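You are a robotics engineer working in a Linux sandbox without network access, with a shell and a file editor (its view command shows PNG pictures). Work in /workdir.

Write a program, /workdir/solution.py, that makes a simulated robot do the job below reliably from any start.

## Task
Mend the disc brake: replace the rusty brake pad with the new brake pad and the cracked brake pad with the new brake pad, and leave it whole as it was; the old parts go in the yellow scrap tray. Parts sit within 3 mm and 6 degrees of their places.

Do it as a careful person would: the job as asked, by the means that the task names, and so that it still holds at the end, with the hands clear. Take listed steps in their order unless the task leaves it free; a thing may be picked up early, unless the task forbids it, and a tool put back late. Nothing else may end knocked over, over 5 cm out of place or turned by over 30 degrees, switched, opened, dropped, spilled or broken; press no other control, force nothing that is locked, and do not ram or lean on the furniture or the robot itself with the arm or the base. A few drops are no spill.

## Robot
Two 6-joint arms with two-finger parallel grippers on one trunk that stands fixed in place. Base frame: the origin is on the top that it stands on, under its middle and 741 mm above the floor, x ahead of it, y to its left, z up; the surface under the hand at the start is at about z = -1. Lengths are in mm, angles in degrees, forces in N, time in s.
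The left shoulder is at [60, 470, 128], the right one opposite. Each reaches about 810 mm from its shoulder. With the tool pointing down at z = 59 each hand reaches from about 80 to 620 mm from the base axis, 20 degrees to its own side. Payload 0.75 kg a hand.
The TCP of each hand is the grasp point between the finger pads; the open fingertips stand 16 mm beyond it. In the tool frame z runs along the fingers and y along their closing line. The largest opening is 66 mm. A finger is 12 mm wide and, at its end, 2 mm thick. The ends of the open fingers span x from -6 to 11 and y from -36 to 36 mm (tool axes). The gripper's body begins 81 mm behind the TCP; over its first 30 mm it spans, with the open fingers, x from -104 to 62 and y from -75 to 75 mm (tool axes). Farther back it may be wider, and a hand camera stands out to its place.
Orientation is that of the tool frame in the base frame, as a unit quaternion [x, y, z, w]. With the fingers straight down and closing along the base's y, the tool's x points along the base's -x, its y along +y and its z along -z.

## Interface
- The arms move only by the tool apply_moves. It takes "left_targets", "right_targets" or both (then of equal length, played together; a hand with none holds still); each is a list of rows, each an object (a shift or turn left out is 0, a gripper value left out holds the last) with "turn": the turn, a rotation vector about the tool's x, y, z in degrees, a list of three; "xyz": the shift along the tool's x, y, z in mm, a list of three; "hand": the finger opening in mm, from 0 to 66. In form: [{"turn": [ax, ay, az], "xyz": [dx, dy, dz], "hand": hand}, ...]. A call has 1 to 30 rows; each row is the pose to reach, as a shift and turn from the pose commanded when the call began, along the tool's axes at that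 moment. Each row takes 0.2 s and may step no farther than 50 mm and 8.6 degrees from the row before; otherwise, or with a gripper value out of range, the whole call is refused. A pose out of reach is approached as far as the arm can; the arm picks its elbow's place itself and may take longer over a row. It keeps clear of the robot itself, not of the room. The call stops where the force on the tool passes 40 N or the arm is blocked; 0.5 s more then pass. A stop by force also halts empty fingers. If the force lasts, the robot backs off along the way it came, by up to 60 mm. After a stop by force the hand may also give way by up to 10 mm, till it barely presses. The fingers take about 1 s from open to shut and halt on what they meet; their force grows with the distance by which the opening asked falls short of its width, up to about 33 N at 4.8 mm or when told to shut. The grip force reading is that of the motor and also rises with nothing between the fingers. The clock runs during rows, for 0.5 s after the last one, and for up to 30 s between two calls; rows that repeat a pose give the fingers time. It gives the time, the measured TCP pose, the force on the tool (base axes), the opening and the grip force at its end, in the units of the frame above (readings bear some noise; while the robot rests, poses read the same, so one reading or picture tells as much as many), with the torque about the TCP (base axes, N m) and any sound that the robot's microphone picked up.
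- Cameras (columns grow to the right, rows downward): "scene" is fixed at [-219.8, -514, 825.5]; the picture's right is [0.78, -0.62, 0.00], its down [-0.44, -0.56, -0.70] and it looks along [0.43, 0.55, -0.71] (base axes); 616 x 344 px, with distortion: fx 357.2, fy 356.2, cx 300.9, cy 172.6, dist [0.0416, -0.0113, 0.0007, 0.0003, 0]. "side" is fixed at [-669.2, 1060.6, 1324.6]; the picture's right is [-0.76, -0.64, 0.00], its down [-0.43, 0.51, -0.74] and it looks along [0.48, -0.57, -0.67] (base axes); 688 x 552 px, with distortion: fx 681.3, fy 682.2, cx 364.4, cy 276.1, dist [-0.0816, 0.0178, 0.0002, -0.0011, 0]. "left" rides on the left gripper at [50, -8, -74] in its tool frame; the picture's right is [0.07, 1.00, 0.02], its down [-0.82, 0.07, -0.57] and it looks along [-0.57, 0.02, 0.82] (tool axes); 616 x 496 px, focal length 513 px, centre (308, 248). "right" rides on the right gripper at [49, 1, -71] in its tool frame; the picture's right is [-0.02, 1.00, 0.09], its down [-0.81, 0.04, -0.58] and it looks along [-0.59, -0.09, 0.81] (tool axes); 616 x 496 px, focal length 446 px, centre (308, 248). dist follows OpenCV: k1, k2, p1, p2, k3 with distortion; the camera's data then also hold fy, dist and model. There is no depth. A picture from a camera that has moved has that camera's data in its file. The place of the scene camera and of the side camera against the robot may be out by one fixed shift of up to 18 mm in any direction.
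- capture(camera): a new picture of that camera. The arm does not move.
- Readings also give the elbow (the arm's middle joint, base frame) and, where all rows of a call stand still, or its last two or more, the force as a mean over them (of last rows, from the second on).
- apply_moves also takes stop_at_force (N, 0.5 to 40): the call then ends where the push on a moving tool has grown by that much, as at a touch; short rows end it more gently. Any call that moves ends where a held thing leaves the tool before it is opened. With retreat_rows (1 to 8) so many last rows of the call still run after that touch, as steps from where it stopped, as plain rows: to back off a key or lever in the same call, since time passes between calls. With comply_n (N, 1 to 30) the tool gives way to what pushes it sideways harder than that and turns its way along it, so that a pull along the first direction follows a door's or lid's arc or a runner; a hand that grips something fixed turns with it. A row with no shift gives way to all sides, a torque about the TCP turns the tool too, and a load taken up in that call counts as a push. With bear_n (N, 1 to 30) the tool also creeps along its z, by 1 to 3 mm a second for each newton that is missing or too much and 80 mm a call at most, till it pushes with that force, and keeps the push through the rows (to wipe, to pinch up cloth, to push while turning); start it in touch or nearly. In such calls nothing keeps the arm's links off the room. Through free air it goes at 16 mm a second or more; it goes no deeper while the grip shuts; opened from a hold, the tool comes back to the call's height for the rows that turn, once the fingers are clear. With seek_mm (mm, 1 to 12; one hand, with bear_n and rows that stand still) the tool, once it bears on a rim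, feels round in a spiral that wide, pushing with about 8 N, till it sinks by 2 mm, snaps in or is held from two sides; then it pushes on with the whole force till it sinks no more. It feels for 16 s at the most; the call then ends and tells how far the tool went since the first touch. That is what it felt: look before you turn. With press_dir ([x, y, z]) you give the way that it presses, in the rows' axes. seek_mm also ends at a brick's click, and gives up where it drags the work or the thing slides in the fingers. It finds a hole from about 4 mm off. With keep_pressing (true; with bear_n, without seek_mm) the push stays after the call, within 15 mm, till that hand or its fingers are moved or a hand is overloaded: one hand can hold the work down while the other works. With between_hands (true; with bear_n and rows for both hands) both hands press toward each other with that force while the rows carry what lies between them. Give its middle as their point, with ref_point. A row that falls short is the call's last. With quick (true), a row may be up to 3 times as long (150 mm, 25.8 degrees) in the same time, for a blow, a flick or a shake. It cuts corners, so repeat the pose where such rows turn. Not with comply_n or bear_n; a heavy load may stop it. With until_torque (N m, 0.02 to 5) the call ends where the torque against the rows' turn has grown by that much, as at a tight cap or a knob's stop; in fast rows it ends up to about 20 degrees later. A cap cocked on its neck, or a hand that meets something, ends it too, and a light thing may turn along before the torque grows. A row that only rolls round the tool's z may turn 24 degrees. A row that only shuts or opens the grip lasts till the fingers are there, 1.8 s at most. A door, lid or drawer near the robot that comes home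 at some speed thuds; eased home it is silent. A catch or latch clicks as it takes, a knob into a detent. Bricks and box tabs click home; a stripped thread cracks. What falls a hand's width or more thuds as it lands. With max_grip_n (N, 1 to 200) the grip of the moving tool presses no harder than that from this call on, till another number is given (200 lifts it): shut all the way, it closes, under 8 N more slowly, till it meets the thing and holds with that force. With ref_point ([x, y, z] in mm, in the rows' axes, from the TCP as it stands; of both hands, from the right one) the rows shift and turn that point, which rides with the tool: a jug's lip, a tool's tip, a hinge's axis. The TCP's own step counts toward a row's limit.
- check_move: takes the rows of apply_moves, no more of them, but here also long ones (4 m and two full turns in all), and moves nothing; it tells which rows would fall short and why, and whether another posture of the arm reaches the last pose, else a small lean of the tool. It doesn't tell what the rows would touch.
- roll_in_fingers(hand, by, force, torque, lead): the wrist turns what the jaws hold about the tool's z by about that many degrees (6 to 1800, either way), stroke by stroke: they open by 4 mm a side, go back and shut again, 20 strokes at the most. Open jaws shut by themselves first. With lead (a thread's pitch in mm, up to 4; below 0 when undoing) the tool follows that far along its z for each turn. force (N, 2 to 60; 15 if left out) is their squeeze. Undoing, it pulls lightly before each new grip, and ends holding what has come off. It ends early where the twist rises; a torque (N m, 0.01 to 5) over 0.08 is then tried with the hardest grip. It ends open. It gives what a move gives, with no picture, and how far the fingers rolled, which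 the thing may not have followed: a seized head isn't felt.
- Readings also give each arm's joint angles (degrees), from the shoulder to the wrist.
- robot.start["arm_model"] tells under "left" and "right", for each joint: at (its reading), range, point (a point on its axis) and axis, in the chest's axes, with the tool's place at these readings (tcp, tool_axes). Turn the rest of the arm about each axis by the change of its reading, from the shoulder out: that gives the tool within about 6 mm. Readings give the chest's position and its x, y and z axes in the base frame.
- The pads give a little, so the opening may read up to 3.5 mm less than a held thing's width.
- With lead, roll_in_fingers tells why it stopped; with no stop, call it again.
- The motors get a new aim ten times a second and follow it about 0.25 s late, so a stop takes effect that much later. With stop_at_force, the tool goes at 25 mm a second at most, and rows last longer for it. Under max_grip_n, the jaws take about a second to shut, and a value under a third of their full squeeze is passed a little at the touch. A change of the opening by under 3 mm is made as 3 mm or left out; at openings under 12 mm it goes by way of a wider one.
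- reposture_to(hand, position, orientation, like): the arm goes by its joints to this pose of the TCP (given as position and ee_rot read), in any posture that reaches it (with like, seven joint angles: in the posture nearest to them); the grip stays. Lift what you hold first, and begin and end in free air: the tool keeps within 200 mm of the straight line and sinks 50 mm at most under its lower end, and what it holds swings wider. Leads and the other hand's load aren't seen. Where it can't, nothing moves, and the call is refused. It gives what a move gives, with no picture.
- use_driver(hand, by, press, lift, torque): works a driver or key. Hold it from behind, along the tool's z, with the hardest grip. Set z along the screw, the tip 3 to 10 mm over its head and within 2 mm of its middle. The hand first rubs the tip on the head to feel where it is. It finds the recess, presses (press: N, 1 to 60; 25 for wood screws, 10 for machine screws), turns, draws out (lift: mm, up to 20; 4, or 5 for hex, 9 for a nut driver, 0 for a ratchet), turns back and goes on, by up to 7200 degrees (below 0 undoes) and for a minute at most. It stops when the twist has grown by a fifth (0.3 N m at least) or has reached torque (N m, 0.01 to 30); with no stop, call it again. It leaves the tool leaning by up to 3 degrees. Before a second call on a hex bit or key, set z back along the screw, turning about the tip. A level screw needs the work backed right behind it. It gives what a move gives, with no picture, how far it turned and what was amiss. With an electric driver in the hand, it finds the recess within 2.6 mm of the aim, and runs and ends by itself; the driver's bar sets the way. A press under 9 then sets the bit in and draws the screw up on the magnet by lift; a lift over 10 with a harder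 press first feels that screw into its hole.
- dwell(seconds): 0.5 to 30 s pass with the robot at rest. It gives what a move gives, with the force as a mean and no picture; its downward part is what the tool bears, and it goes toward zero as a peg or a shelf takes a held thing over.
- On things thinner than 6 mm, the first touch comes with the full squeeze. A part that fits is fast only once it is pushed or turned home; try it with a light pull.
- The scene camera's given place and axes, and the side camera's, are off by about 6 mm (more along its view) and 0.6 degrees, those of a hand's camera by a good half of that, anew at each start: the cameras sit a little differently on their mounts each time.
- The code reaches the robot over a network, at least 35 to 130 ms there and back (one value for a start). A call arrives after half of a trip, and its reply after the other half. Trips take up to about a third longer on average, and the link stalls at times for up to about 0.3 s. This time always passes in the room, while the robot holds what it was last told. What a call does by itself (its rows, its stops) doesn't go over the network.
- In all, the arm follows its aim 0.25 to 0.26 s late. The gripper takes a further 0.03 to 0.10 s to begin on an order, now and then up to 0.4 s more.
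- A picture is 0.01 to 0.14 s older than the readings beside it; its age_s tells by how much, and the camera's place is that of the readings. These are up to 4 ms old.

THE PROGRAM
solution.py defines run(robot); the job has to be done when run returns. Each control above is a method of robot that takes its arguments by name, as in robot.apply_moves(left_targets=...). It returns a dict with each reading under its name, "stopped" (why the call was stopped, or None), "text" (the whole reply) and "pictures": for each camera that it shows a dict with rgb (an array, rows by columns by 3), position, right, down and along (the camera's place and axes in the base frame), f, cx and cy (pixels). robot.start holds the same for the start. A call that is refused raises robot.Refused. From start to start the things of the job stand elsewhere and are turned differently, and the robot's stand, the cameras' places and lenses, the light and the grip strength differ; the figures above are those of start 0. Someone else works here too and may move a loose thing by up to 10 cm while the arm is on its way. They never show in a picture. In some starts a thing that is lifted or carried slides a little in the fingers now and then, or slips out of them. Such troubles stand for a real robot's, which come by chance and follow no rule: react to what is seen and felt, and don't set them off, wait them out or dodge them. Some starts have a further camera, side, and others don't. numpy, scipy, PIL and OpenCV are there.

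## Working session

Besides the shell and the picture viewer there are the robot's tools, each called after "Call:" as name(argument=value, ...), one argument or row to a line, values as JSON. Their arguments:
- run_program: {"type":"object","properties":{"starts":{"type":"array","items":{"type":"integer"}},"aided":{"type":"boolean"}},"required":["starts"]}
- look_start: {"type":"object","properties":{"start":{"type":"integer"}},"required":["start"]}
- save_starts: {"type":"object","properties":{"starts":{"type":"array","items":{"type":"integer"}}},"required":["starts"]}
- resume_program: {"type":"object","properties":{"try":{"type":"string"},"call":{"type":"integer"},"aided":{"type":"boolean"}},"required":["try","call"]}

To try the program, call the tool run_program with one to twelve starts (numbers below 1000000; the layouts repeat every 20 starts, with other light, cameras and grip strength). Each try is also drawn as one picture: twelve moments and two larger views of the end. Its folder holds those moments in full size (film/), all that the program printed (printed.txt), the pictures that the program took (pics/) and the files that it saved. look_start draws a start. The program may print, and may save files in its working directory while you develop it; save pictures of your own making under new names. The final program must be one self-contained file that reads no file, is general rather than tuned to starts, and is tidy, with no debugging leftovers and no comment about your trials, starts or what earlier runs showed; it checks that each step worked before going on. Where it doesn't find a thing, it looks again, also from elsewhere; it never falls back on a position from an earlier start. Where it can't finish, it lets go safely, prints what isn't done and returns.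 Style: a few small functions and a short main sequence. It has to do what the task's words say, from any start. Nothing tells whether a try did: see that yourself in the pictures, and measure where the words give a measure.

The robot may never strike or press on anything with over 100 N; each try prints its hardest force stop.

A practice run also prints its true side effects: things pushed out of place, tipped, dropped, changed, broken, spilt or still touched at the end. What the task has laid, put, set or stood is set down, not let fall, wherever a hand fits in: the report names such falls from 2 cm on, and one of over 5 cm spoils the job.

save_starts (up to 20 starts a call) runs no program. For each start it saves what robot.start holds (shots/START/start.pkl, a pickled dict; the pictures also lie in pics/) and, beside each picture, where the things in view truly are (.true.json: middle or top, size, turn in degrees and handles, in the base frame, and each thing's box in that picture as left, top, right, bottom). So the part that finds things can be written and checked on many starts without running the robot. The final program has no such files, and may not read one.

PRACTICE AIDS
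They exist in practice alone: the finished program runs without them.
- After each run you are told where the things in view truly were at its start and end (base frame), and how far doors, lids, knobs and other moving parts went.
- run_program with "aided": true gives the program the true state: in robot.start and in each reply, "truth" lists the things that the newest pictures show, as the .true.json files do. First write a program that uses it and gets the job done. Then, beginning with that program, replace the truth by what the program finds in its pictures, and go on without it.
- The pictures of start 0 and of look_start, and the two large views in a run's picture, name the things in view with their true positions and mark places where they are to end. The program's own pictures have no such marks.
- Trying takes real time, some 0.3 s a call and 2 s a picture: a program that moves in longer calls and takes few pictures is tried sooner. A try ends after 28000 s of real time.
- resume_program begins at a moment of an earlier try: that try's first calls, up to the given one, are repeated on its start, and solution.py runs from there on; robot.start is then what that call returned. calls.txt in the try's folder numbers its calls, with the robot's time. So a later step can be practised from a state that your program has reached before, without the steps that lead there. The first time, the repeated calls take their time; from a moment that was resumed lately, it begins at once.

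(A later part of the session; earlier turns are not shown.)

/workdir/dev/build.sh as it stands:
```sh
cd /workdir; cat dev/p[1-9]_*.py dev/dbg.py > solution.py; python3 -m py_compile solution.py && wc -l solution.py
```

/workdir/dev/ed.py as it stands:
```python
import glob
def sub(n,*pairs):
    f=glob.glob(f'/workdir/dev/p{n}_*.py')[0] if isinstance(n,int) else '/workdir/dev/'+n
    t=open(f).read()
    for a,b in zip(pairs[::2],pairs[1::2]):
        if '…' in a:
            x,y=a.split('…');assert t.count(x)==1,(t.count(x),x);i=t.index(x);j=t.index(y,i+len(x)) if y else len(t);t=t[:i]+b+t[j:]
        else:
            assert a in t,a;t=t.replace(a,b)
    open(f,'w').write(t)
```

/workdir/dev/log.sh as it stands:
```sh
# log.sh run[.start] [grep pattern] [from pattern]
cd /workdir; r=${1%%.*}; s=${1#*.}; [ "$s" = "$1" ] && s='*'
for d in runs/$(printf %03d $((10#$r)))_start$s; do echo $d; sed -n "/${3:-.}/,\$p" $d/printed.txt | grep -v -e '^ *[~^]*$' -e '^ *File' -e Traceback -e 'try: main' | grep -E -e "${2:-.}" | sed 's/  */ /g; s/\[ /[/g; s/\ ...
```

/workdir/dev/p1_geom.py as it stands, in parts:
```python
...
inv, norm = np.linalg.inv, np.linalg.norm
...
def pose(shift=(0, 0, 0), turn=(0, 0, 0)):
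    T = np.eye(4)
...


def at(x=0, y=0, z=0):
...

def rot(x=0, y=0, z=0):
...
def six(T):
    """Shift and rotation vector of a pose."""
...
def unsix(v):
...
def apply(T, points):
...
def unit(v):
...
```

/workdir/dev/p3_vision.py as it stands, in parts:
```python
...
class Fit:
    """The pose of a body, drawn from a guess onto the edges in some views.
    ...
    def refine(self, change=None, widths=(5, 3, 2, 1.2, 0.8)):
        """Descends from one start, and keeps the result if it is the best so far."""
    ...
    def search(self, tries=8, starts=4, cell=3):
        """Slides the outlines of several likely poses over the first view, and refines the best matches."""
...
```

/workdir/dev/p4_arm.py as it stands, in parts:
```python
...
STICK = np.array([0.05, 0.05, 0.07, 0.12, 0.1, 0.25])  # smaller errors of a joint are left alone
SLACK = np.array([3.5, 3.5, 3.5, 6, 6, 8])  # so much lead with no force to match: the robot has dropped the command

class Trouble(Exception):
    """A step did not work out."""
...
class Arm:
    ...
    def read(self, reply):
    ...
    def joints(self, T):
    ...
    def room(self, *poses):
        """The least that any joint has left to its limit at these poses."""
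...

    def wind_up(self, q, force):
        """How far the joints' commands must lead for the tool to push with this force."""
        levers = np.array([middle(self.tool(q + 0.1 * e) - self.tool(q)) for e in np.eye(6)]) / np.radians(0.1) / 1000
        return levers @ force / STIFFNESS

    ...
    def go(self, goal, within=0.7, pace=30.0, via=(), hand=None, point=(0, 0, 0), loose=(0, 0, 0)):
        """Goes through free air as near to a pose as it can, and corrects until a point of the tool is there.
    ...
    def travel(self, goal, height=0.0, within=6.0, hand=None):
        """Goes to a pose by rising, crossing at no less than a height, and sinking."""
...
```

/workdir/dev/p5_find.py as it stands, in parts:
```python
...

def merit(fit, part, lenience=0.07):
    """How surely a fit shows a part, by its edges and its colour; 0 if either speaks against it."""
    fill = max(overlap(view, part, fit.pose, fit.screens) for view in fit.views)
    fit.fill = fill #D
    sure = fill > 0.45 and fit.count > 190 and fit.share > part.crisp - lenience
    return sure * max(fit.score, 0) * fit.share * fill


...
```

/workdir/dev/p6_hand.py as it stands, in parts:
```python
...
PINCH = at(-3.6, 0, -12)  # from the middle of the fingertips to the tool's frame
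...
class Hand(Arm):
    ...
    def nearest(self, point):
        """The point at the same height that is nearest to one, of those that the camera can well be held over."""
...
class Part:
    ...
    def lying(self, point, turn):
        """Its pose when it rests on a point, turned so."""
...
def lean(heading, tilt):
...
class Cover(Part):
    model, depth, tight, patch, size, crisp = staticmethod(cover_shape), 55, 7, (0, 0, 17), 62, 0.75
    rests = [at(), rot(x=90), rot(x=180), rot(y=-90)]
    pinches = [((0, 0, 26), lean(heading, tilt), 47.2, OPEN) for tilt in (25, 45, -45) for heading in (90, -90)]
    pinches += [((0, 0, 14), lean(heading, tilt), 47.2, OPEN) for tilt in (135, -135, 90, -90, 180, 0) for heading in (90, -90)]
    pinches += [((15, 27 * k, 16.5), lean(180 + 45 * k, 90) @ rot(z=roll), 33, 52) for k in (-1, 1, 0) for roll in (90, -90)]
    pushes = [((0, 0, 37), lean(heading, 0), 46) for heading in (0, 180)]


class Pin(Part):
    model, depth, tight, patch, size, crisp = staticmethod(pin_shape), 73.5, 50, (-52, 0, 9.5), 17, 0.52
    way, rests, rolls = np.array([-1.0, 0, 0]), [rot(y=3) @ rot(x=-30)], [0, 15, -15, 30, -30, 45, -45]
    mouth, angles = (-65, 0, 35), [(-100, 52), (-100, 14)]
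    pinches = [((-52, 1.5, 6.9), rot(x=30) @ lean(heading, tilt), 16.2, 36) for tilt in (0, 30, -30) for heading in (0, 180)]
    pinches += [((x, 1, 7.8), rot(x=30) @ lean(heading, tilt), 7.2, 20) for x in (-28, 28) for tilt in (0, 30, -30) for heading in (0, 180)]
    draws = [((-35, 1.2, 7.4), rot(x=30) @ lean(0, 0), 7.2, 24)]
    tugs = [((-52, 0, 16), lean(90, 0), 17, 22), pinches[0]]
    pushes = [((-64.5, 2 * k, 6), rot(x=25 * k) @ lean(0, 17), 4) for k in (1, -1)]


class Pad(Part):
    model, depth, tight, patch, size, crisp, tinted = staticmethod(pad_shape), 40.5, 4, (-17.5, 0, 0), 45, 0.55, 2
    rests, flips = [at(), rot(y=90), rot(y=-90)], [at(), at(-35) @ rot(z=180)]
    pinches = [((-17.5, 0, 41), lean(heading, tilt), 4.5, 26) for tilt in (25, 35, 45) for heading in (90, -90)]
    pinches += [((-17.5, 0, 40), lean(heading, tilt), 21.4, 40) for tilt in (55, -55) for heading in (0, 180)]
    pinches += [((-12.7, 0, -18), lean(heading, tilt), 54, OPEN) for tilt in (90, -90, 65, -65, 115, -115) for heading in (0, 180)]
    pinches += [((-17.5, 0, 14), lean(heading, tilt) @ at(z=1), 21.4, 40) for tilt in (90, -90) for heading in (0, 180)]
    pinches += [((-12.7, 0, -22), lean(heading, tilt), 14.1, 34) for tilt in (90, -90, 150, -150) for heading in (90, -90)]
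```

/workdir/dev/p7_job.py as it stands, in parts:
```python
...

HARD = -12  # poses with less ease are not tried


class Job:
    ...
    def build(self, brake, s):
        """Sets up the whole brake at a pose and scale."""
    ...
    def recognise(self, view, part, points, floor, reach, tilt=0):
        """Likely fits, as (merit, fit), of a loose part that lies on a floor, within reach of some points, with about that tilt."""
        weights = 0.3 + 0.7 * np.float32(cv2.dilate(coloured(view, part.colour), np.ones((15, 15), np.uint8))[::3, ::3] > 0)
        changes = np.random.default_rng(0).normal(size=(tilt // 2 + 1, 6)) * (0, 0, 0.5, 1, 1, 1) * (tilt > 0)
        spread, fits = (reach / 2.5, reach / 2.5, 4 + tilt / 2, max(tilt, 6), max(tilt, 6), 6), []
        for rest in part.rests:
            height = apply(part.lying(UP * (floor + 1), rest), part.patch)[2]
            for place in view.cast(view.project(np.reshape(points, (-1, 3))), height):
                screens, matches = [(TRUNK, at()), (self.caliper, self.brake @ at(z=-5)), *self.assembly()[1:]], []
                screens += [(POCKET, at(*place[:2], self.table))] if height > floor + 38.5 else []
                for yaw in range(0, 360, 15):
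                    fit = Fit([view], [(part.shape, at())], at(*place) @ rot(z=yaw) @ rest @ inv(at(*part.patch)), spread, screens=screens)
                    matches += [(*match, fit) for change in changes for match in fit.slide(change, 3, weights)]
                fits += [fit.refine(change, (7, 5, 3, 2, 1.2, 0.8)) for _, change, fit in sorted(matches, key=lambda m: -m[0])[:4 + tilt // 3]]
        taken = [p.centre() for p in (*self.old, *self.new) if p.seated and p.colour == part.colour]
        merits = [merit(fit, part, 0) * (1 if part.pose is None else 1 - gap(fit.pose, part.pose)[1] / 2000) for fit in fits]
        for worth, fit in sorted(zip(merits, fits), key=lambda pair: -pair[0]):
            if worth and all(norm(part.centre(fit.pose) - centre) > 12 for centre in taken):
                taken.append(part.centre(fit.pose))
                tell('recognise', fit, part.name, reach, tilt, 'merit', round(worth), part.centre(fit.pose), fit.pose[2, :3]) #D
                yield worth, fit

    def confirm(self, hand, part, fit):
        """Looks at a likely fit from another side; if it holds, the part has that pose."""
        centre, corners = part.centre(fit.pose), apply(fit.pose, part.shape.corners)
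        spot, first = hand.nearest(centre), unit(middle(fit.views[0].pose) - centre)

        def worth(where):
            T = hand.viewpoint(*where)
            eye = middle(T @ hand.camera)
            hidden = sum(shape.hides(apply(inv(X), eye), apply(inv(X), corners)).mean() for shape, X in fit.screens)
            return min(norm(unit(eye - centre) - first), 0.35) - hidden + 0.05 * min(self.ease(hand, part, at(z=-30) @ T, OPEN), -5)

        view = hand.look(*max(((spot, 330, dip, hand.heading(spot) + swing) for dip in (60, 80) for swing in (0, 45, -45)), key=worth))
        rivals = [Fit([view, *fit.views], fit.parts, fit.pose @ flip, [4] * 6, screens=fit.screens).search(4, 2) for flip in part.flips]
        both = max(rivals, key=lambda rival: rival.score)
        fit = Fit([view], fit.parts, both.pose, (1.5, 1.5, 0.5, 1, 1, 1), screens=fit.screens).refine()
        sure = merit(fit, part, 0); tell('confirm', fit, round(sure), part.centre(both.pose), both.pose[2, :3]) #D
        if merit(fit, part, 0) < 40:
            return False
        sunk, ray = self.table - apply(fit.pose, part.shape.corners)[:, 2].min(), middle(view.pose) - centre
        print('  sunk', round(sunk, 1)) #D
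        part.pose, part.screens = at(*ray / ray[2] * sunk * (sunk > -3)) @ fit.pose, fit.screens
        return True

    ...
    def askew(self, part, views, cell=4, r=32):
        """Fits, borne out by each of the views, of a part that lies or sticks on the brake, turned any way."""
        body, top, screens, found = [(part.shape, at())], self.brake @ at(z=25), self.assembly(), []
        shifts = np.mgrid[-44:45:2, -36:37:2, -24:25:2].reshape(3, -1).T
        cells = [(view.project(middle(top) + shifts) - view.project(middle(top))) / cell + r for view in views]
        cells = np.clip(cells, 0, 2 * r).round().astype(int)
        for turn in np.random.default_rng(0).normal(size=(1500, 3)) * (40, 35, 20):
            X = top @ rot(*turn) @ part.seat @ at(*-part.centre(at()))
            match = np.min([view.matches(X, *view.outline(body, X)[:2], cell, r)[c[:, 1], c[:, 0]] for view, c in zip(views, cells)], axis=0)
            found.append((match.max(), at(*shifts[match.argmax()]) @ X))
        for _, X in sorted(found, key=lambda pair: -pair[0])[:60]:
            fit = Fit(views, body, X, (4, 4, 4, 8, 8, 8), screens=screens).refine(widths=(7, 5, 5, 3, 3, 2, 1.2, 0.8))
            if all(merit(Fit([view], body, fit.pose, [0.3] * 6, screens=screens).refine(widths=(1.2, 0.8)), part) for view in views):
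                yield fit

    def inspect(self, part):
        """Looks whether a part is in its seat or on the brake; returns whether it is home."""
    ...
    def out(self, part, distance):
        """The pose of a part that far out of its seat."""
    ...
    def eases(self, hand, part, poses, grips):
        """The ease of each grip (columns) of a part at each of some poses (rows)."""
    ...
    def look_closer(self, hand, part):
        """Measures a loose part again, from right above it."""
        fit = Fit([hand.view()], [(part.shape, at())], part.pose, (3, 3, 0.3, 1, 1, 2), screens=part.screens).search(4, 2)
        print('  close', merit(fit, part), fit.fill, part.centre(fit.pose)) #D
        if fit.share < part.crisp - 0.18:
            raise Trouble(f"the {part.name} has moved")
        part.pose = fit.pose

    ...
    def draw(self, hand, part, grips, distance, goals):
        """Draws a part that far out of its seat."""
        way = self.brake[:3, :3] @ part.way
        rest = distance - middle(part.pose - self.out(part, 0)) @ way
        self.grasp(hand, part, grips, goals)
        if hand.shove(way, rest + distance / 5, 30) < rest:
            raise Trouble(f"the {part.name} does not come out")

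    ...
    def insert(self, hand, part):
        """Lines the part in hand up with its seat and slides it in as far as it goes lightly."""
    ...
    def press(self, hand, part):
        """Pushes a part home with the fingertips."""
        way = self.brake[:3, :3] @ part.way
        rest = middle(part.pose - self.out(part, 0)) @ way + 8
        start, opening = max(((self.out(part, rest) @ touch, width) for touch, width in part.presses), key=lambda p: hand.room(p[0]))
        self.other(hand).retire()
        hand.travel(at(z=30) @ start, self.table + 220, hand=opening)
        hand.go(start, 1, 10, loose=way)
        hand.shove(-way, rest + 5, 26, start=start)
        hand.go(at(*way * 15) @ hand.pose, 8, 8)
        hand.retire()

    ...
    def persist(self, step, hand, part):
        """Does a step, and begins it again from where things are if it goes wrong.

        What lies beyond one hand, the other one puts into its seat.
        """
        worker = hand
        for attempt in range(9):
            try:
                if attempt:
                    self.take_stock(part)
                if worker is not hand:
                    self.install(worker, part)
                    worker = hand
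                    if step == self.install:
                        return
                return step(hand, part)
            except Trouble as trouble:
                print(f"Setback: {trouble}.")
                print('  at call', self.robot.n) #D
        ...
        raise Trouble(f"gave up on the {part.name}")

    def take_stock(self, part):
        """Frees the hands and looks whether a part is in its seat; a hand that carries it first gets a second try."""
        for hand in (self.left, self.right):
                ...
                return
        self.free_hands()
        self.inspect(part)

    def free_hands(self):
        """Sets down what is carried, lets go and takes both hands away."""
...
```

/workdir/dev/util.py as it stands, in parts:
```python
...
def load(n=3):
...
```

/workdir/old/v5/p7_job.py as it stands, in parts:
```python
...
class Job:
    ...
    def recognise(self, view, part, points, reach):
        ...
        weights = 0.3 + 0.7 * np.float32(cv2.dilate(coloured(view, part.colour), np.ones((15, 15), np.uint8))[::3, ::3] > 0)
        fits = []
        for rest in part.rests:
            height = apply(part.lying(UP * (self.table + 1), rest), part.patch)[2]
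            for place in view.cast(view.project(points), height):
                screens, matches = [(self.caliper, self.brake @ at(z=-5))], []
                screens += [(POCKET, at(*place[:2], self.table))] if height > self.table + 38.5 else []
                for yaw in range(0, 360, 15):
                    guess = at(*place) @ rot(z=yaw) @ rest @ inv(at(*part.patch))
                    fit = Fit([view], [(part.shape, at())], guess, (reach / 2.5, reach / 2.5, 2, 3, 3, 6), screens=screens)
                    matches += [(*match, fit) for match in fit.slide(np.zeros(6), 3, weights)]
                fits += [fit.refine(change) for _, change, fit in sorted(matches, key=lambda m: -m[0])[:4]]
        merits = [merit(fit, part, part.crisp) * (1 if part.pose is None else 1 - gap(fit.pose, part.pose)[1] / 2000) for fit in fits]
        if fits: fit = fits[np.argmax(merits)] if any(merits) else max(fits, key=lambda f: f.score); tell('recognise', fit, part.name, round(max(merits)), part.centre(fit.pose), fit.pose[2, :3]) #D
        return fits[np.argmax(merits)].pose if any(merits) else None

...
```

View /workdir/pics/a.png

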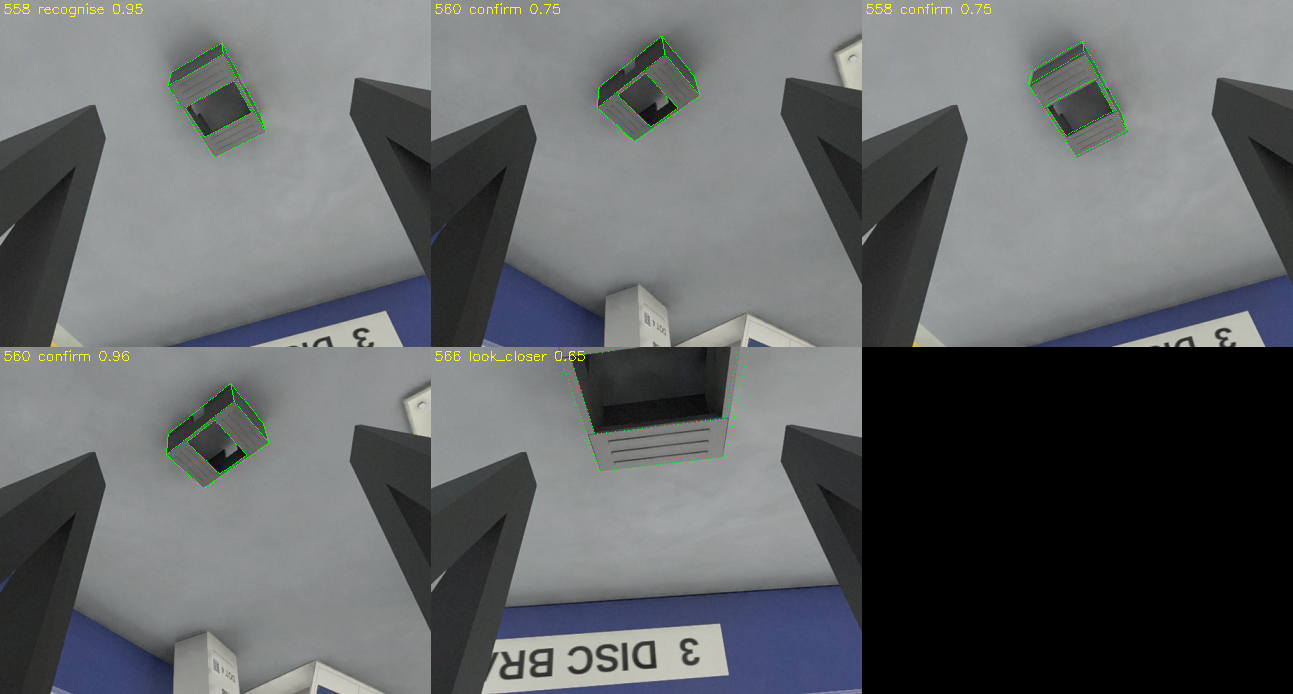

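```bash
cd /workdir; cat dev/calls.py; python3 dev/calls.py 28.59 612 618; python3 dev/calls.py 28.2 300 308; grep -h "^brake" runs/028_start2/printed.txt; python3 dev/calls.py 28.56 538 553;  bash dev/log.sh 28.56 '' 'call 542' | grep -v '!!' | head -22 | tr '\n' '|'
```

```text
import sys;sys.path.insert(0,'dev')
from util import *
d=rundir(sys.argv[1]);L,F=pickle.load(open(d+'/log.pkl','rb'))
for e in L:
    if int(sys.argv[2])<=e['n']<=int(sys.argv[3]):
        if e['name']!='apply_moves': print(e['n'],e['name'],e['kw']);continue
        k=list(e['kw'])[0];s=k.split('_')[0];r=e['r']
        print(e['n'],s,len(e['kw'][k]),r[s+'_position'],'F',r[s+'_force'],r[s+'_grip_width'],[round(x) for i,x in enumerate(r[s+'_joint angles']) if i!=2],' '.join(l for l in e['text'].split('\n') if not l.startswith(('left','right','chest','time','stops so')))[:300])
612 right 12 [224.7, -286.1, 328.5] F [1.3, 2.1, 2.8] 65.4 [50, -26, 96, -3, 98, -1] 
613 left 10 [219.0, 281.9, 328.7] F [2.4, -3.2, 2.8] 66.1 [50, -25, 95, 0, 100, -1] 
614 right 20 [320.8, 5.5, 283.6] F [-1.8, -4.1, -2.3] 46.4 [62, 34, 29, -3, 100, -97] 
615 right 6 [320.5, 6.6, 219.3] F [0.6, 1.3, 2.4] 46.4 [62, 38, 34, -2, 101, -120] 
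616 right 1 [322.9, 6.4, 216.2] F [0.2, -0.5, 0.2] 46.4 [62, 39, 34, -3, 100, -120] 
617 right 4 [321.6, 6.2, 182.8] F [-4.7, -8.7, -4.9] 46.4 [62, 46, 28, -3, 107, -120] 
618 left 5 [219.0, 281.2, 328.7] F [0.1, -1.2, 0.2] 66.1 [49, -25, 95, 1, 99, -2] 
300 right 2 [119.6, -324.3, 99.1] F [0.1, 0.5, 2.0] 39.9 [122, -8, 149, -40, 88, 156] 
301 right 2 [118.1, -323.6, 96.5] F [1.8, -1.0, 0.1] 39.9 [122, -8, 149, -40, 87, 156] 
302 right 1 [118.1, -323.5, 96.4] F [-1.8, 1.6, -1.5] 39.9 [122, -8, 149, -40, 87, 156] 
303 right 5 [118.1, -323.3, 96.8] F [-3.3, 1.1, 1.3] 19.7 [122, -8, 149, -40, 87, 156] 
304 right 4 [118.0, -326.3, 126.6] F [-0.4, 0.5, -4.4] 19.7 [123, -14, 147, -40, 94, 151] 
305 left 1 [210.9, 270.4, 329.2] F [-0.8, 0.4, -0.8] 65.9 [50, -25, 95, 4, 98, 3] 
306 left 5 [210.4, 270.0, 328.9] F [0.7, -0.4, 0.3] 65.9 [50, -24, 95, 4, 98, 3] 
307 left 5 [204.3, 273.6, 377.8] F [-0.8, 2.9, -4.7] 65.9 [51, -22, 83, 3, 108, 3] 
308 left 2 [212.4, 271.6, 329.9] F [2.6, -3.5, 3.1] 65.9 [50, -24, 95, 4, 99, 3] 
brake [234.3 -94.6 127.4   0.    0.  -14.7] s 0.9583 table -2.8861768853475667
538 right 2 [181.7, 6.1, 147.3] F [-14.2, -0.5, -1.8] 5.0 [82, 14, 92, -21, 55, 108] 
539 right 2 [181.8, 5.7, 146.1] F [-15.5, 7.0, 1.2] 5.0 [82, 14, 92, -21, 55, 108] 
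540 right 2 [181.8, 5.7, 146.4] F [-17.8, 0.8, -1.6] 5.0 [82, 14, 92, -21, 55, 108] 
541 right 2 [181.9, 5.8, 146.5] F [-17.2, 4.3, -2.0] 5.0 [82, 14, 92, -21, 55, 108] 
542 right 2 [181.5, 5.0, 146.3] F [-0.1, -2.6, -0.4] 5.0 [82, 14, 92, -21, 55, 108] stopped in row 2 (right hand): the arm was blocked (hand on something outside); the commanded pose is now the measured one
543 right 3 [181.9, 6.3, 147.0] F [-1.4, -3.7, -0.5] 5.0 [82, 14, 91, -20, 56, 108] stopped in row 3 (right hand): the arm was blocked (hand on something outside); the commanded pose is now the measured one
544 right 3 [182.0, 6.1, 147.1] F [-0.6, -3.3, -2.4] 5.0 [82, 14, 91, -20, 56, 108] stopped in row 3 (right hand): the arm was blocked (hand on something outside); the commanded pose is now the measured one
545 right 3 [182.0, 6.1, 146.7] F [-0.8, -3.7, -0.7] 5.0 [82, 14, 91, -20, 56, 108] stopped in row 3 (right hand): the arm was blocked (hand on something outside); the commanded pose is now the measured one
546 right 3 [182.2, 5.9, 146.7] F [-0.2, -2.9, -1.2] 5.0 [82, 14, 91, -21, 56, 108] stopped in row 3 (right hand): the arm was blocked (hand on something outside); the commanded pose is now the measured one
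547 right 4 [181.8, 5.4, 146.4] F [-0.6, -4.7, -0.7] 5.0 [82, 14, 91, -20, 56, 108] stopped in row 4 (right hand): the arm was blocked (hand on something outside); the commanded pose is now the measured one
548 right 4 [185.3, 4.2, 146.8] F [-1.0, -4.7, 0.1] 5.0 [82, 14, 91, -21, 56, 108] stopped in row 4 (right hand): the arm was blocked (hand on something outside); the commanded pose is now the measured one
549 right 4 [192.3, 1.9, 146.2] F [0.0, -3.3, -1.5] 5.0 [81, 14, 91, -20, 56, 108] stopped in row 4 (right hand): the arm was blocked (hand on something outside); the commanded pose is now the measured one
550 right 4 [202.9, 0.1, 146.1] F [-0.6, -3.5, -1.1] 5.0 [80, 14, 91, -20, 56, 107] stopped in row 4 (right hand): the arm was blocked (hand on something outside); the commanded pose is now the measured one
551 right 3 [213.5, -2.0, 146.2] F [-0.7, -3.2, -0.5] 5.0 [78, 14, 92, -19, 54, 105] heard: snap stopped in row 3 (right hand): the arm was blocked (hand on something outside); the commanded pose is now the measured one
552 right 1 [212.3, 0.5, 149.6] F [-1.0, -4.8, 0.1] 5.0 [78, 14, 91, -20, 55, 105] 
553 right 2 [195.6, 7.5, 151.7] F [-0.3, -5.0, -0.7] 5.0 [81, 15, 90, -21, 57, 108] 
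runs/028_start56|18.6/4.9 |20.0/5.2 |21.2/5.3 |22.5/5.3 |23.9/5.5 |25.2/5.3 |26.0/9.0 |26.0/16.5 |25.4/27.5 |23.8/38.4 |557 anchor [0.7 -0.5 1 0.1 0.2 0.1] share 0.78 1049 |559 anchor [-0.6 1 -1.5 0 -0.2 -0] share 0.77 917 |559 inspect0 [0.7 0.5 0.4 -0.2 0.6 -0.2] share 0.73 601 fill 0.87 pad pin|559 inspect [0.7 0.5 0.4 -0.2 0.6 -0.2] share 0.73 601 fill 0.87 pad pin [0.5 0.4 0 -0.3 0.5 -0.2]|562 recognise [0.5 0.7 -4.1 0.3 -0.2 -0.5] share 0.97 388 fill 1.00 pad cover 40 0 merit 264 [412 -380.7 12.8] [-0 0 1.]|562 recognise [4.3 2.5 7.3 -3.1 -7.9 -3.4] share 0.80 436 fill 0.99 pad cover 40 0 merit 157 [401.5 -371.8 43.2] [0.1 1 0]|564 confirm [-0.1 0.1 0.6 -0.1 0.1 -0.1] share 0.97 776 |564 confirm [0.3 0.4 -0.6 0.2 0.3 0] share 0.95 388 fill 1.00 262 [411.9 -380.5 13.4] [-0 0 1.]| sunk 3.4|569 look_closer [-0.2 1.3 -1.8 -0.7 0.5 -0.2] share 0.89 205 | close 43.77467964130619 0.9913652499280438 [411 -380.5 14.4]|
```

```bash
cd /workdir; cat > dev/fake.py <<'E'
import sys,re,time;sys.path.insert(0,'dev')
from util import *
g=load(7);globals().update({k:v for k,v in g.items() if not k.startswith('__')})
class R: start=pickle.load(open('shots/0/start.pkl','rb'))
job=Job(R)
E
cat > /tmp/t3.py <<'E'
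exec(open('dev/fake.py').read())
job.build(unsix(np.array([234.3,-94.6,127.4,0,0,-14.7])),.9583)
for p in (job.cover,job.pin,*job.old): p.seated=False;p.pose=at(400,-450,0)
p=job.new[0];p.pose=p.lying(np.array([123,-336,job.table+7]),rot(z=-15));h=job.right
print(job.eases(h,p,[p.pose],p.grips).round()[0,:10]);print(job.eases(h,p,[job.out(p,0)],p.grips).round()[0,:10])
for k in range(10):
    print(k,h.joints(p.pose@p.grips[k][0]).round(),h.joints(job.out(p,0)@p.grips[k][0]).round(),h.joints(job.out(p,110)@p.grips[k][0]).round())
h.q=h.joints(at(z=30)@p.pose@p.grips[6][0])
h.send=lambda path,hand=None: (print(np.array(path).round()),setattr(h,'q',path[-1]),True)[2]
h.travel(job.out(p,110)@p.grips[6][0])
E
python3 /tmp/t3.py 2>&1 | tail -40;  bash dev/log.sh 28.56 '' | grep -v '!!' | grep -A7 -m2 'grasp pad pin' | cut -c1-330
```

```text
[-190.   -5. -415.   -6. -614.   -7.    5.    5.    5.    5.]
[ -6.   5. -21.   5. -36.   5.   5.   5.   5.   5.]
0 [ 55. -61. 160.  10.  57. -24.] [ 65.  30.  60.  -5. 115. 169.] [ 65.  44.  11.  -8. 149. 163.]
1 [ 70. -15. 137.  -2.  83. 175.] [ 60.  -3. 107.   8.  52. -19.] [ 60.  -4.  87.   7.  73. -16.]
2 [ 37. -71. 166.  25.  59. -46.] [ 66.  39.  48.  -7. 128. 168.] [ 66.  47.  11. -13. 155. 160.]
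3 [ 70.  -7. 133.  -3.  89. 176.] [ 58.  -8. 116.  16.  40. -26.] [ 58. -11.  97.  11.  60. -20.]
4 [-19. -76. 171.  45.  90. -96.] [ 66.  48.  34. -10. 141. 165.] [ 66.  51.  11. -21. 162. 153.]
5 [ 71.   1. 129.  -3.  95. 177.] [ 56. -12. 124.  30.  27. -41.] [ 56. -16. 107.  18.  47. -26.]
6 [121.  -9. 148. -35.  87. 153.] [  43.   28.   76.   46.  107. -122.] [  43.   26.   58.   53.  120. -105.]
7 [  22.   -3.  142.   30.   90. -157.] [ 87.  15.  96. -54.  86. 114.] [ 87.  11.  81. -54.  98.  98.]
8 [ 21.  -1. 141.  29.  89.  22.] [ 87.  16.  97. -53.  86. -65.] [ 87.  11.  82. -54.  98. -81.]
9 [122.  -7. 148. -34.  86. -26.] [ 42.  29.  76.  46. 106.  57.] [ 42.  27.  59.  52. 120.  74.]
Traceback (most recent call last):
  File "/tmp/t3.py", line 10, in <module>
    h.travel(job.out(p,110)@p.grips[6][0])
    ~~~~~~~~^^^^^^^^^^^^^^^^^^^^^^^^^^^^^^
  File "/workdir/dev/p4_arm.py", line 161, in travel
    self.go(goal, within, 35, [(*T[:2, 3], height) for T in (self.pose, goal)], hand)
    ~~~~~~~^^^^^^^^^^^^^^^^^^^^^^^^^^^^^^^^^^^^^^^^^^^^^^^^^^^^^^^^^^^^^^^^^^^^^^^^^^
  File "/workdir/dev/p4_arm.py", line 149, in go
    if not self.glide(goal, pace, () if k else via, hand=hand, urge=urge):
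           ~~~~~~~~~~^^^^^^^^^^^^^^^^^^^^^^^^^^^^^^^^^^^^^^^^^^^^^^^^^^^^
  File "/workdir/dev/p4_arm.py", line 126, in glide
    path.append(self.near(T))
                ~~~~~~~~~^^^
  File "/workdir/dev/p4_arm.py", line 108, in near
    raise Trouble(f"the {self.side} arm does not reach")
Trouble: the right arm does not reach
grasp pad pin 0 0 5 off [-0.3 -0.2 -1.2 0.4 -0 -0] opening 15.8 16.6
0.0/0.1 1.2/0.1 2.5/0.2 3.7/0.3 4.9/0.2 6.2/0.3 7.4/0.2 8.6/0.3 9.9/0.4 11.1/0.3 12.3/0.3 13.6/0.3 14.8/0.4 16.1/0.4 17.3/2.9 
17.9/7.3 18.1/7.8 
19.2/7.5 
20.5/17.7 0.0/6.2 0.3/13.1 0.3/20.6 0.0/3.9 0.5/8.1 
grasp pad pin 0 0 5 off [-0.6 -1 0.6 0.3 -0.2 -0.3] opening 6.9 7.0
0.0/0.1 1.4/0.1 2.7/0.1 4.1/0.2 5.5/0.3 6.8/0.3 8.2/0.3 9.6/0.3 11.0/0.4 12.3/0.4 13.7/0.6 15.0/0.6 16.5/0.6 17.8/4.0 18.3/10.2 17.9/14.4 
18.2/90.3 0.0/7.0 0.0/13.3 0.0/13.6 2.0/13.5 2.0/13.6 
tray [321.9 286.8] [159.4 143] 76
174 anchor [0.5 0.4 0.8 0.1 -0.2 -0.1] share 0.78 1101 
0.0/9.5 0.0/19.2 3.0/26.4 0.0/5.6 1.5/11.6 
grasp rusty pad 0 1 5 off [1.2 0.4 4.3 0.1 0.3 0.2] opening 3.6 4.4
0.0/1.3 2.2/6.2 2.2/8.2 3.9/12.5 4.3/17.9 4.1/22.5 4.3/29.0 3.4/32.1 4.5/38.6 3.7/43.5 4.3/49.1 
```

```bash
cd /workdir; python3 -c "
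import pickle;s=pickle.load(open('shots/0/start.pkl','rb'));print(s['arm_model']['right']['range'])"; cat > /tmp/t4.py <<'E'
import sys;sys.path.insert(0,'dev')
from util import *
Q=[]
for d in sorted(glob.glob('runs/02[3-8]*')):
    L,F=pickle.load(open(d+'/log.pkl','rb'))
    for e in L:
        if e['name']=='apply_moves':
            s=list(e['kw'])[0].split('_')[0];Q.append(np.delete(e['r'][s+'_joint angles'],2))
Q=np.array(Q);print(Q.min(0),Q.max(0))
E
python3 /tmp/t4.py
```

```text
[[-175.0, 175.0], [-104.0, 70.0], [0.0, 0.0], [2.0, 178.0], [-175.0, 175.0], [-105.0, 126.0], [-175.0, 175.0]]
[ -73.9  -51.3   27.4 -171.3    8.4 -174.1] [123.   57.8 157.8 141.6 122.1 171.7]
```

```bash
cd /workdir/dev; cat > /tmp/e.py <<'E'
from ed import sub
sub(4,'''        self.go(goal, within, 35, [(*T[:2, 3], height) for T in (self.pose, goal)], hand)''',
'''        self.go(goal, within, 35, [self.nearest((*T[:2, 3], height), -200) for T in (self.pose, goal)], hand)''',
'''    def wind_up(self''','''    def nearest(self, point, ahead=30):
        """The nearest point at the same height that the tool can well be held over, at least so far ahead of the shoulder."""
        way = np.maximum(point - self.shoulder, (ahead, -999, -999)) * (1, 1, 0)
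        return np.r_[self.shoulder[:2], point[2]] + unit(way) * np.clip(norm(way), 210, 600)

    def wind_up(self''','SLACK = np.array([3.5, 3.5, 3.5,','SLACK = np.array([3.5, 3.5, 6,')
sub(6,'''    def nearest(self…    def viewpoint''','',
'''lean(heading, 0), 46) for heading in (0, 180)]''','''rot(y=-tilt) @ lean(heading, 0), 46) for tilt in (0, 20) for heading in (0, 180)]''',
'''    model, depth, tight, patch, size, crisp = staticmethod(cover_shape), 55, 7, (0, 0, 17), 62, 0.75''','''    model, depth, tight, patch, size, crisp, faint = staticmethod(cover_shape), 55, 7, (0, 0, 17), 62, 0.75, 0.53''',
'''    model, depth, tight, patch, size, crisp = staticmethod(pin_shape), 73.5, 50, (-52, 0, 9.5), 17, 0.52''','''    model, depth, tight, patch, size, crisp, faint = staticmethod(pin_shape), 73.5, 50, (-52, 0, 9.5), 17, 0.52, 0.44''',
'''    model, depth, tight, patch, size, crisp, tinted = staticmethod(pad_shape), 40.5, 4, (-17.5, 0, 0), 45, 0.55, 2''','''    model, depth, tight, patch, size, crisp, faint = staticmethod(pad_shape), 40.5, 4, (-17.5, 0, 0), 45, 0.57, 0.55
    tinted = 2''')
sub(5,'''def merit(fit, part, lenience=0.07):
    """How surely a fit shows a part, by its edges and its colour; 0 if either speaks against it."""''','''def merit(fit, part, expected=True):
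    """How surely a fit shows a part, by its edges and its colour; 0 if either speaks against it."""''','fit.share > part.crisp - lenience','fit.share > (part.faint if expected else part.crisp)')
sub(7,'merit(fit, part, 0)','merit(fit, part, False)',
'''refine(widths=(1.2, 0.8)), part) for view in views):''','''refine(widths=(1.2, 0.8)), part) for view in views) and fit.share > part.crisp - 0.05:''',
'''        for spread, tries in (((3, 2, 3, 1.5, 4, 1.5), 12)…    def askew''','''        fits = []
        for spread, tries in (((3, 2, 3, 1.5, 4, 1.5), 12), ((6, 3, 6, 3, 20, 3), 40)):
            fits.append(Fit(views, [(part.shape, at())], guess, spread, hand.pose @ inv(PINCH), screens).search(tries, 6))
            if merit(fits[0], part, False):
                break
        fit = max(fits, key=lambda fit: merit(fit, part) / (fit.count + 1))
        if not merit(fit, part):
            raise Trouble(f"the {part.name} is not seen in the hand")
        hand.held = inv(hand.pose) @ fit.pose
        print('  sight', six(inv(self.brake) @ fit.pose @ inv(part.seat)), '%.2f %.2f' % (fit.share, fit.fill)) #D
        return norm(apply(fit.pose, part.shape.corners) - apply(guess, part.shape.corners), axis=1).max()

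''','''screens=part.screens).search(4, 2)''','''screens=part.screens).search(12, 8)''','fit.share < part.crisp - 0.18','fit.share < part.faint - 0.1',
'rest + distance / 5, 30)','rest + distance / 5, FIRM)','rest + 5, 26, start','rest + 5, FIRM, start','key=lambda p: hand.room(p[0]))','key=lambda p: min(hand.room(p[0]), 8))',
'''HARD = -12  # poses with less ease are not tried
''','''HARD = -12  # poses with less ease are not tried
FIRM = 34  # N, the hardest push or pull, of which the joints' friction takes some
''','''                if attempt:
                    self.take_stock(part)
''','''                if attempt and self.take_stock(part) and step == self.install:
                    return
''','''        """Frees the hands and looks whether a part is in its seat; a hand that carries it first gets a second try."""''','''        """Frees the hands and tells whether a part is home; a hand that carries it first gets a second try."""''',
'''                return
        self.free_hands()
        self.inspect(part)''','''                return False
        self.free_hands()
        return self.inspect(part)''')
E
PYTHONPATH=. python3 /tmp/e.py; cd ..; bash dev/build.sh; python3 /tmp/t3.py 2>&1 | tail -44; cat > /tmp/t5.py <<'E'
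exec(open('dev/fake.py').read())
for b in ([167,-9,134,0,0,11],[335,-5,133,0,0,3],[322,40,137,0,0,10],[263,-117,133,0,0,-4],[234,-95,127,0,0,-15]):
    job.build(unsix(np.array(b)),1)
    for p in (job.cover,job.pin):
        print(b[:2],p.name,[[round(h.room(job.out(p,8 if p is job.cover else 40)@t)) for t,_ in p.presses] for h in (job.right,job.left)])
E
python3 /tmp/t5.py
```

```text
1299 solution.py
3 [ 70.  -7. 133.  -3.  89. 176.] [ 58.  -8. 116.  16.  40. -26.] [ 58. -11.  97.  11.  60. -20.]
4 [-19. -76. 171.  45.  90. -96.] [ 66.  48.  34. -10. 141. 165.] [ 66.  51.  11. -21. 162. 153.]
5 [ 71.   1. 129.  -3.  95. 177.] [ 56. -12. 124.  30.  27. -41.] [ 56. -16. 107.  18.  47. -26.]
6 [121.  -9. 148. -35.  87. 153.] [  43.   28.   76.   46.  107. -122.] [  43.   26.   58.   53.  120. -105.]
7 [  22.   -3.  142.   30.   90. -157.] [ 87.  15.  96. -54.  86. 114.] [ 87.  11.  81. -54.  98.  98.]
8 [ 21.  -1. 141.  29.  89.  22.] [ 87.  16.  97. -53.  86. -65.] [ 87.  11.  82. -54.  98. -81.]
9 [122.  -7. 148. -34.  86. -26.] [ 42.  29.  76.  46. 106.  57.] [ 42.  27.  59.  52. 120.  74.]
[[ 117.  -15.  142.  -34.   96.  139.]
 [ 113.  -16.  139.  -32.   98.  130.]
 [ 110.  -16.  136.  -31.  100.  121.]
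 [ 106.  -15.  133.  -30.  102.  112.]
 [ 103.  -14.  130.  -28.  104.  104.]
 [ 100.  -14.  126.  -26.  106.   96.]
 [  97.  -13.  123.  -25.  108.   88.]
 [  94.  -13.  120.  -23.  110.   80.]
 [  91.  -12.  117.  -21.  112.   72.]
 [  89.  -11.  114.  -19.  114.   65.]
 [  86.  -11.  111.  -17.  116.   57.]
 [  83.  -10.  107.  -15.  118.   50.]
 [  81.   -9.  104.  -13.  121.   43.]
 [  79.  -10.  102.  -12.  122.   37.]
 [  78.  -11.  100.  -10.  121.   30.]
 [  76.  -12.   97.   -8.  122.   24.]
 [  73.  -12.   95.   -5.  122.   18.]
 [  69.   -9.   93.   -1.  122.   11.]
 [  66.   -7.   91.    3.  122.    5.]
 [  62.   -6.   89.    7.  120.   -2.]
 [  59.   -4.   88.   11.  121.   -8.]
 [  57.   -2.   86.   15.  121.  -14.]
 [  54.   -0.   85.   18.  121.  -20.]
 [  52.    2.   83.   22.  121.  -26.]
 [  51.    4.   82.   25.  120.  -31.]
 [  50.    6.   79.   27.  122.  -37.]
 [  48.    8.   78.   30.  121.  -43.]
 [  47.    9.   77.   33.  120.  -49.]
 [  46.   12.   74.   35.  122.  -55.]
 [  45.   13.   73.   38.  120.  -61.]
 [  45.   15.   71.   40.  122.  -67.]
 [  45.   18.   68.   42.  122.  -73.]
 [  44.   19.   67.   44.  121.  -80.]
 [  44.   22.   64.   46.  122.  -86.]
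 [  43.   23.   63.   49.  120.  -93.]
 [  43.   25.   59.   51.  121.  -99.]
 [  42.   27.   58.   53.  119. -106.]]
[167, -9] pad cover [[30, 30, 40, 41], [27, 27, 27, 27]]
[167, -9] pad pin [[34, 13], [-19, 45]]
[335, -5] pad cover [[-6, -1, 24, 26], [-19, -19, 16, 18]]
[335, -5] pad pin [[32, 10], [-19, 35]]
[322, 40] pad cover [[-19, -19, 6, 9], [21, 22, 33, 34]]
[322, 40] pad pin [[33, -13], [3, 37]]
[263, -117] pad cover [[37, 37, 45, 46], [-19, -19, -19, -19]]
[263, -117] pad pin [[33, 21], [-19, 37]]
[234, -95] pad cover [[37, 37, 39, 40], [-19, -19, -19, -13]]
[234, -95] pad pin [[41, 13], [-19, 35]]
```

```bash
cd /workdir; export OMP_NUM_THREADS=1 OPENBLAS_NUM_THREADS=1; python3 /tmp/t2.py "[3,29,39,49,0,7,8,15,16]" pics/a.png > /tmp/o1 & python3 /tmp/t2.py "[56,58,65,52,25,33,34,37,38]" pics/b.png > /tmp/o2; wait; cat /tmp/o1 /tmp/o2 | cut -c1-110
```

```text
3 cracked pad true [array([11., 15., 11.])] rank 1 merit 215 share 0.78 n 683 fill 0.97 [11. 22. 14.] [-61.  -
29 cracked pad true [array([ 19., -20.,  12.])] rank 1 merit 256 share 0.77 n 825 fill 0.95 [ 12. -22.  14.] [
39 pad cover true [array([-6., -4., 30.])] rank 4 merit 169 share 0.77 n 686 fill 0.90 [-1. -6. 30.] [-7. -0. 
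49 rusty pad true [array([-10.,  16.,  29.])] rank 2 merit 366 share 0.86 n 878 fill 0.96 [-13.  16.  31.] [-4
0 pad cover 0 none 7s
7 pad cover 0 none 8s
8 pad cover 0 none 8s
15 pad cover 0 none 8s
16 pad cover 0 none 8s
56 rusty pad true [array([-34.,   3.,  28.])] rank 0 merit 235 share 0.77 n 892 fill 0.91 [-30.   2.  29.] [ -
58 rusty pad true [array([-35.,   8.,  30.])] rank 1 merit 236 share 0.70 n 1101 fill 0.91 [-32.   8.  30.] [ 
65 rusty pad true [array([ 7.,  1., 40.])] rank 0 merit 240 share 0.66 n 1040 fill 0.95 [10. -0. 41.] [ 33.  2
52 rusty pad true [] rank 0 merit 365 share 0.87 n 849 fill 0.96 [-12.  16.  28.] [-47.   1.   2.] 11s
25 pad cover 0 none 8s
33 pad cover 0 none 8s
34 pad cover 0 none 7s
37 pad cover 0 none 8s
38 pad cover 0 none 9s
```

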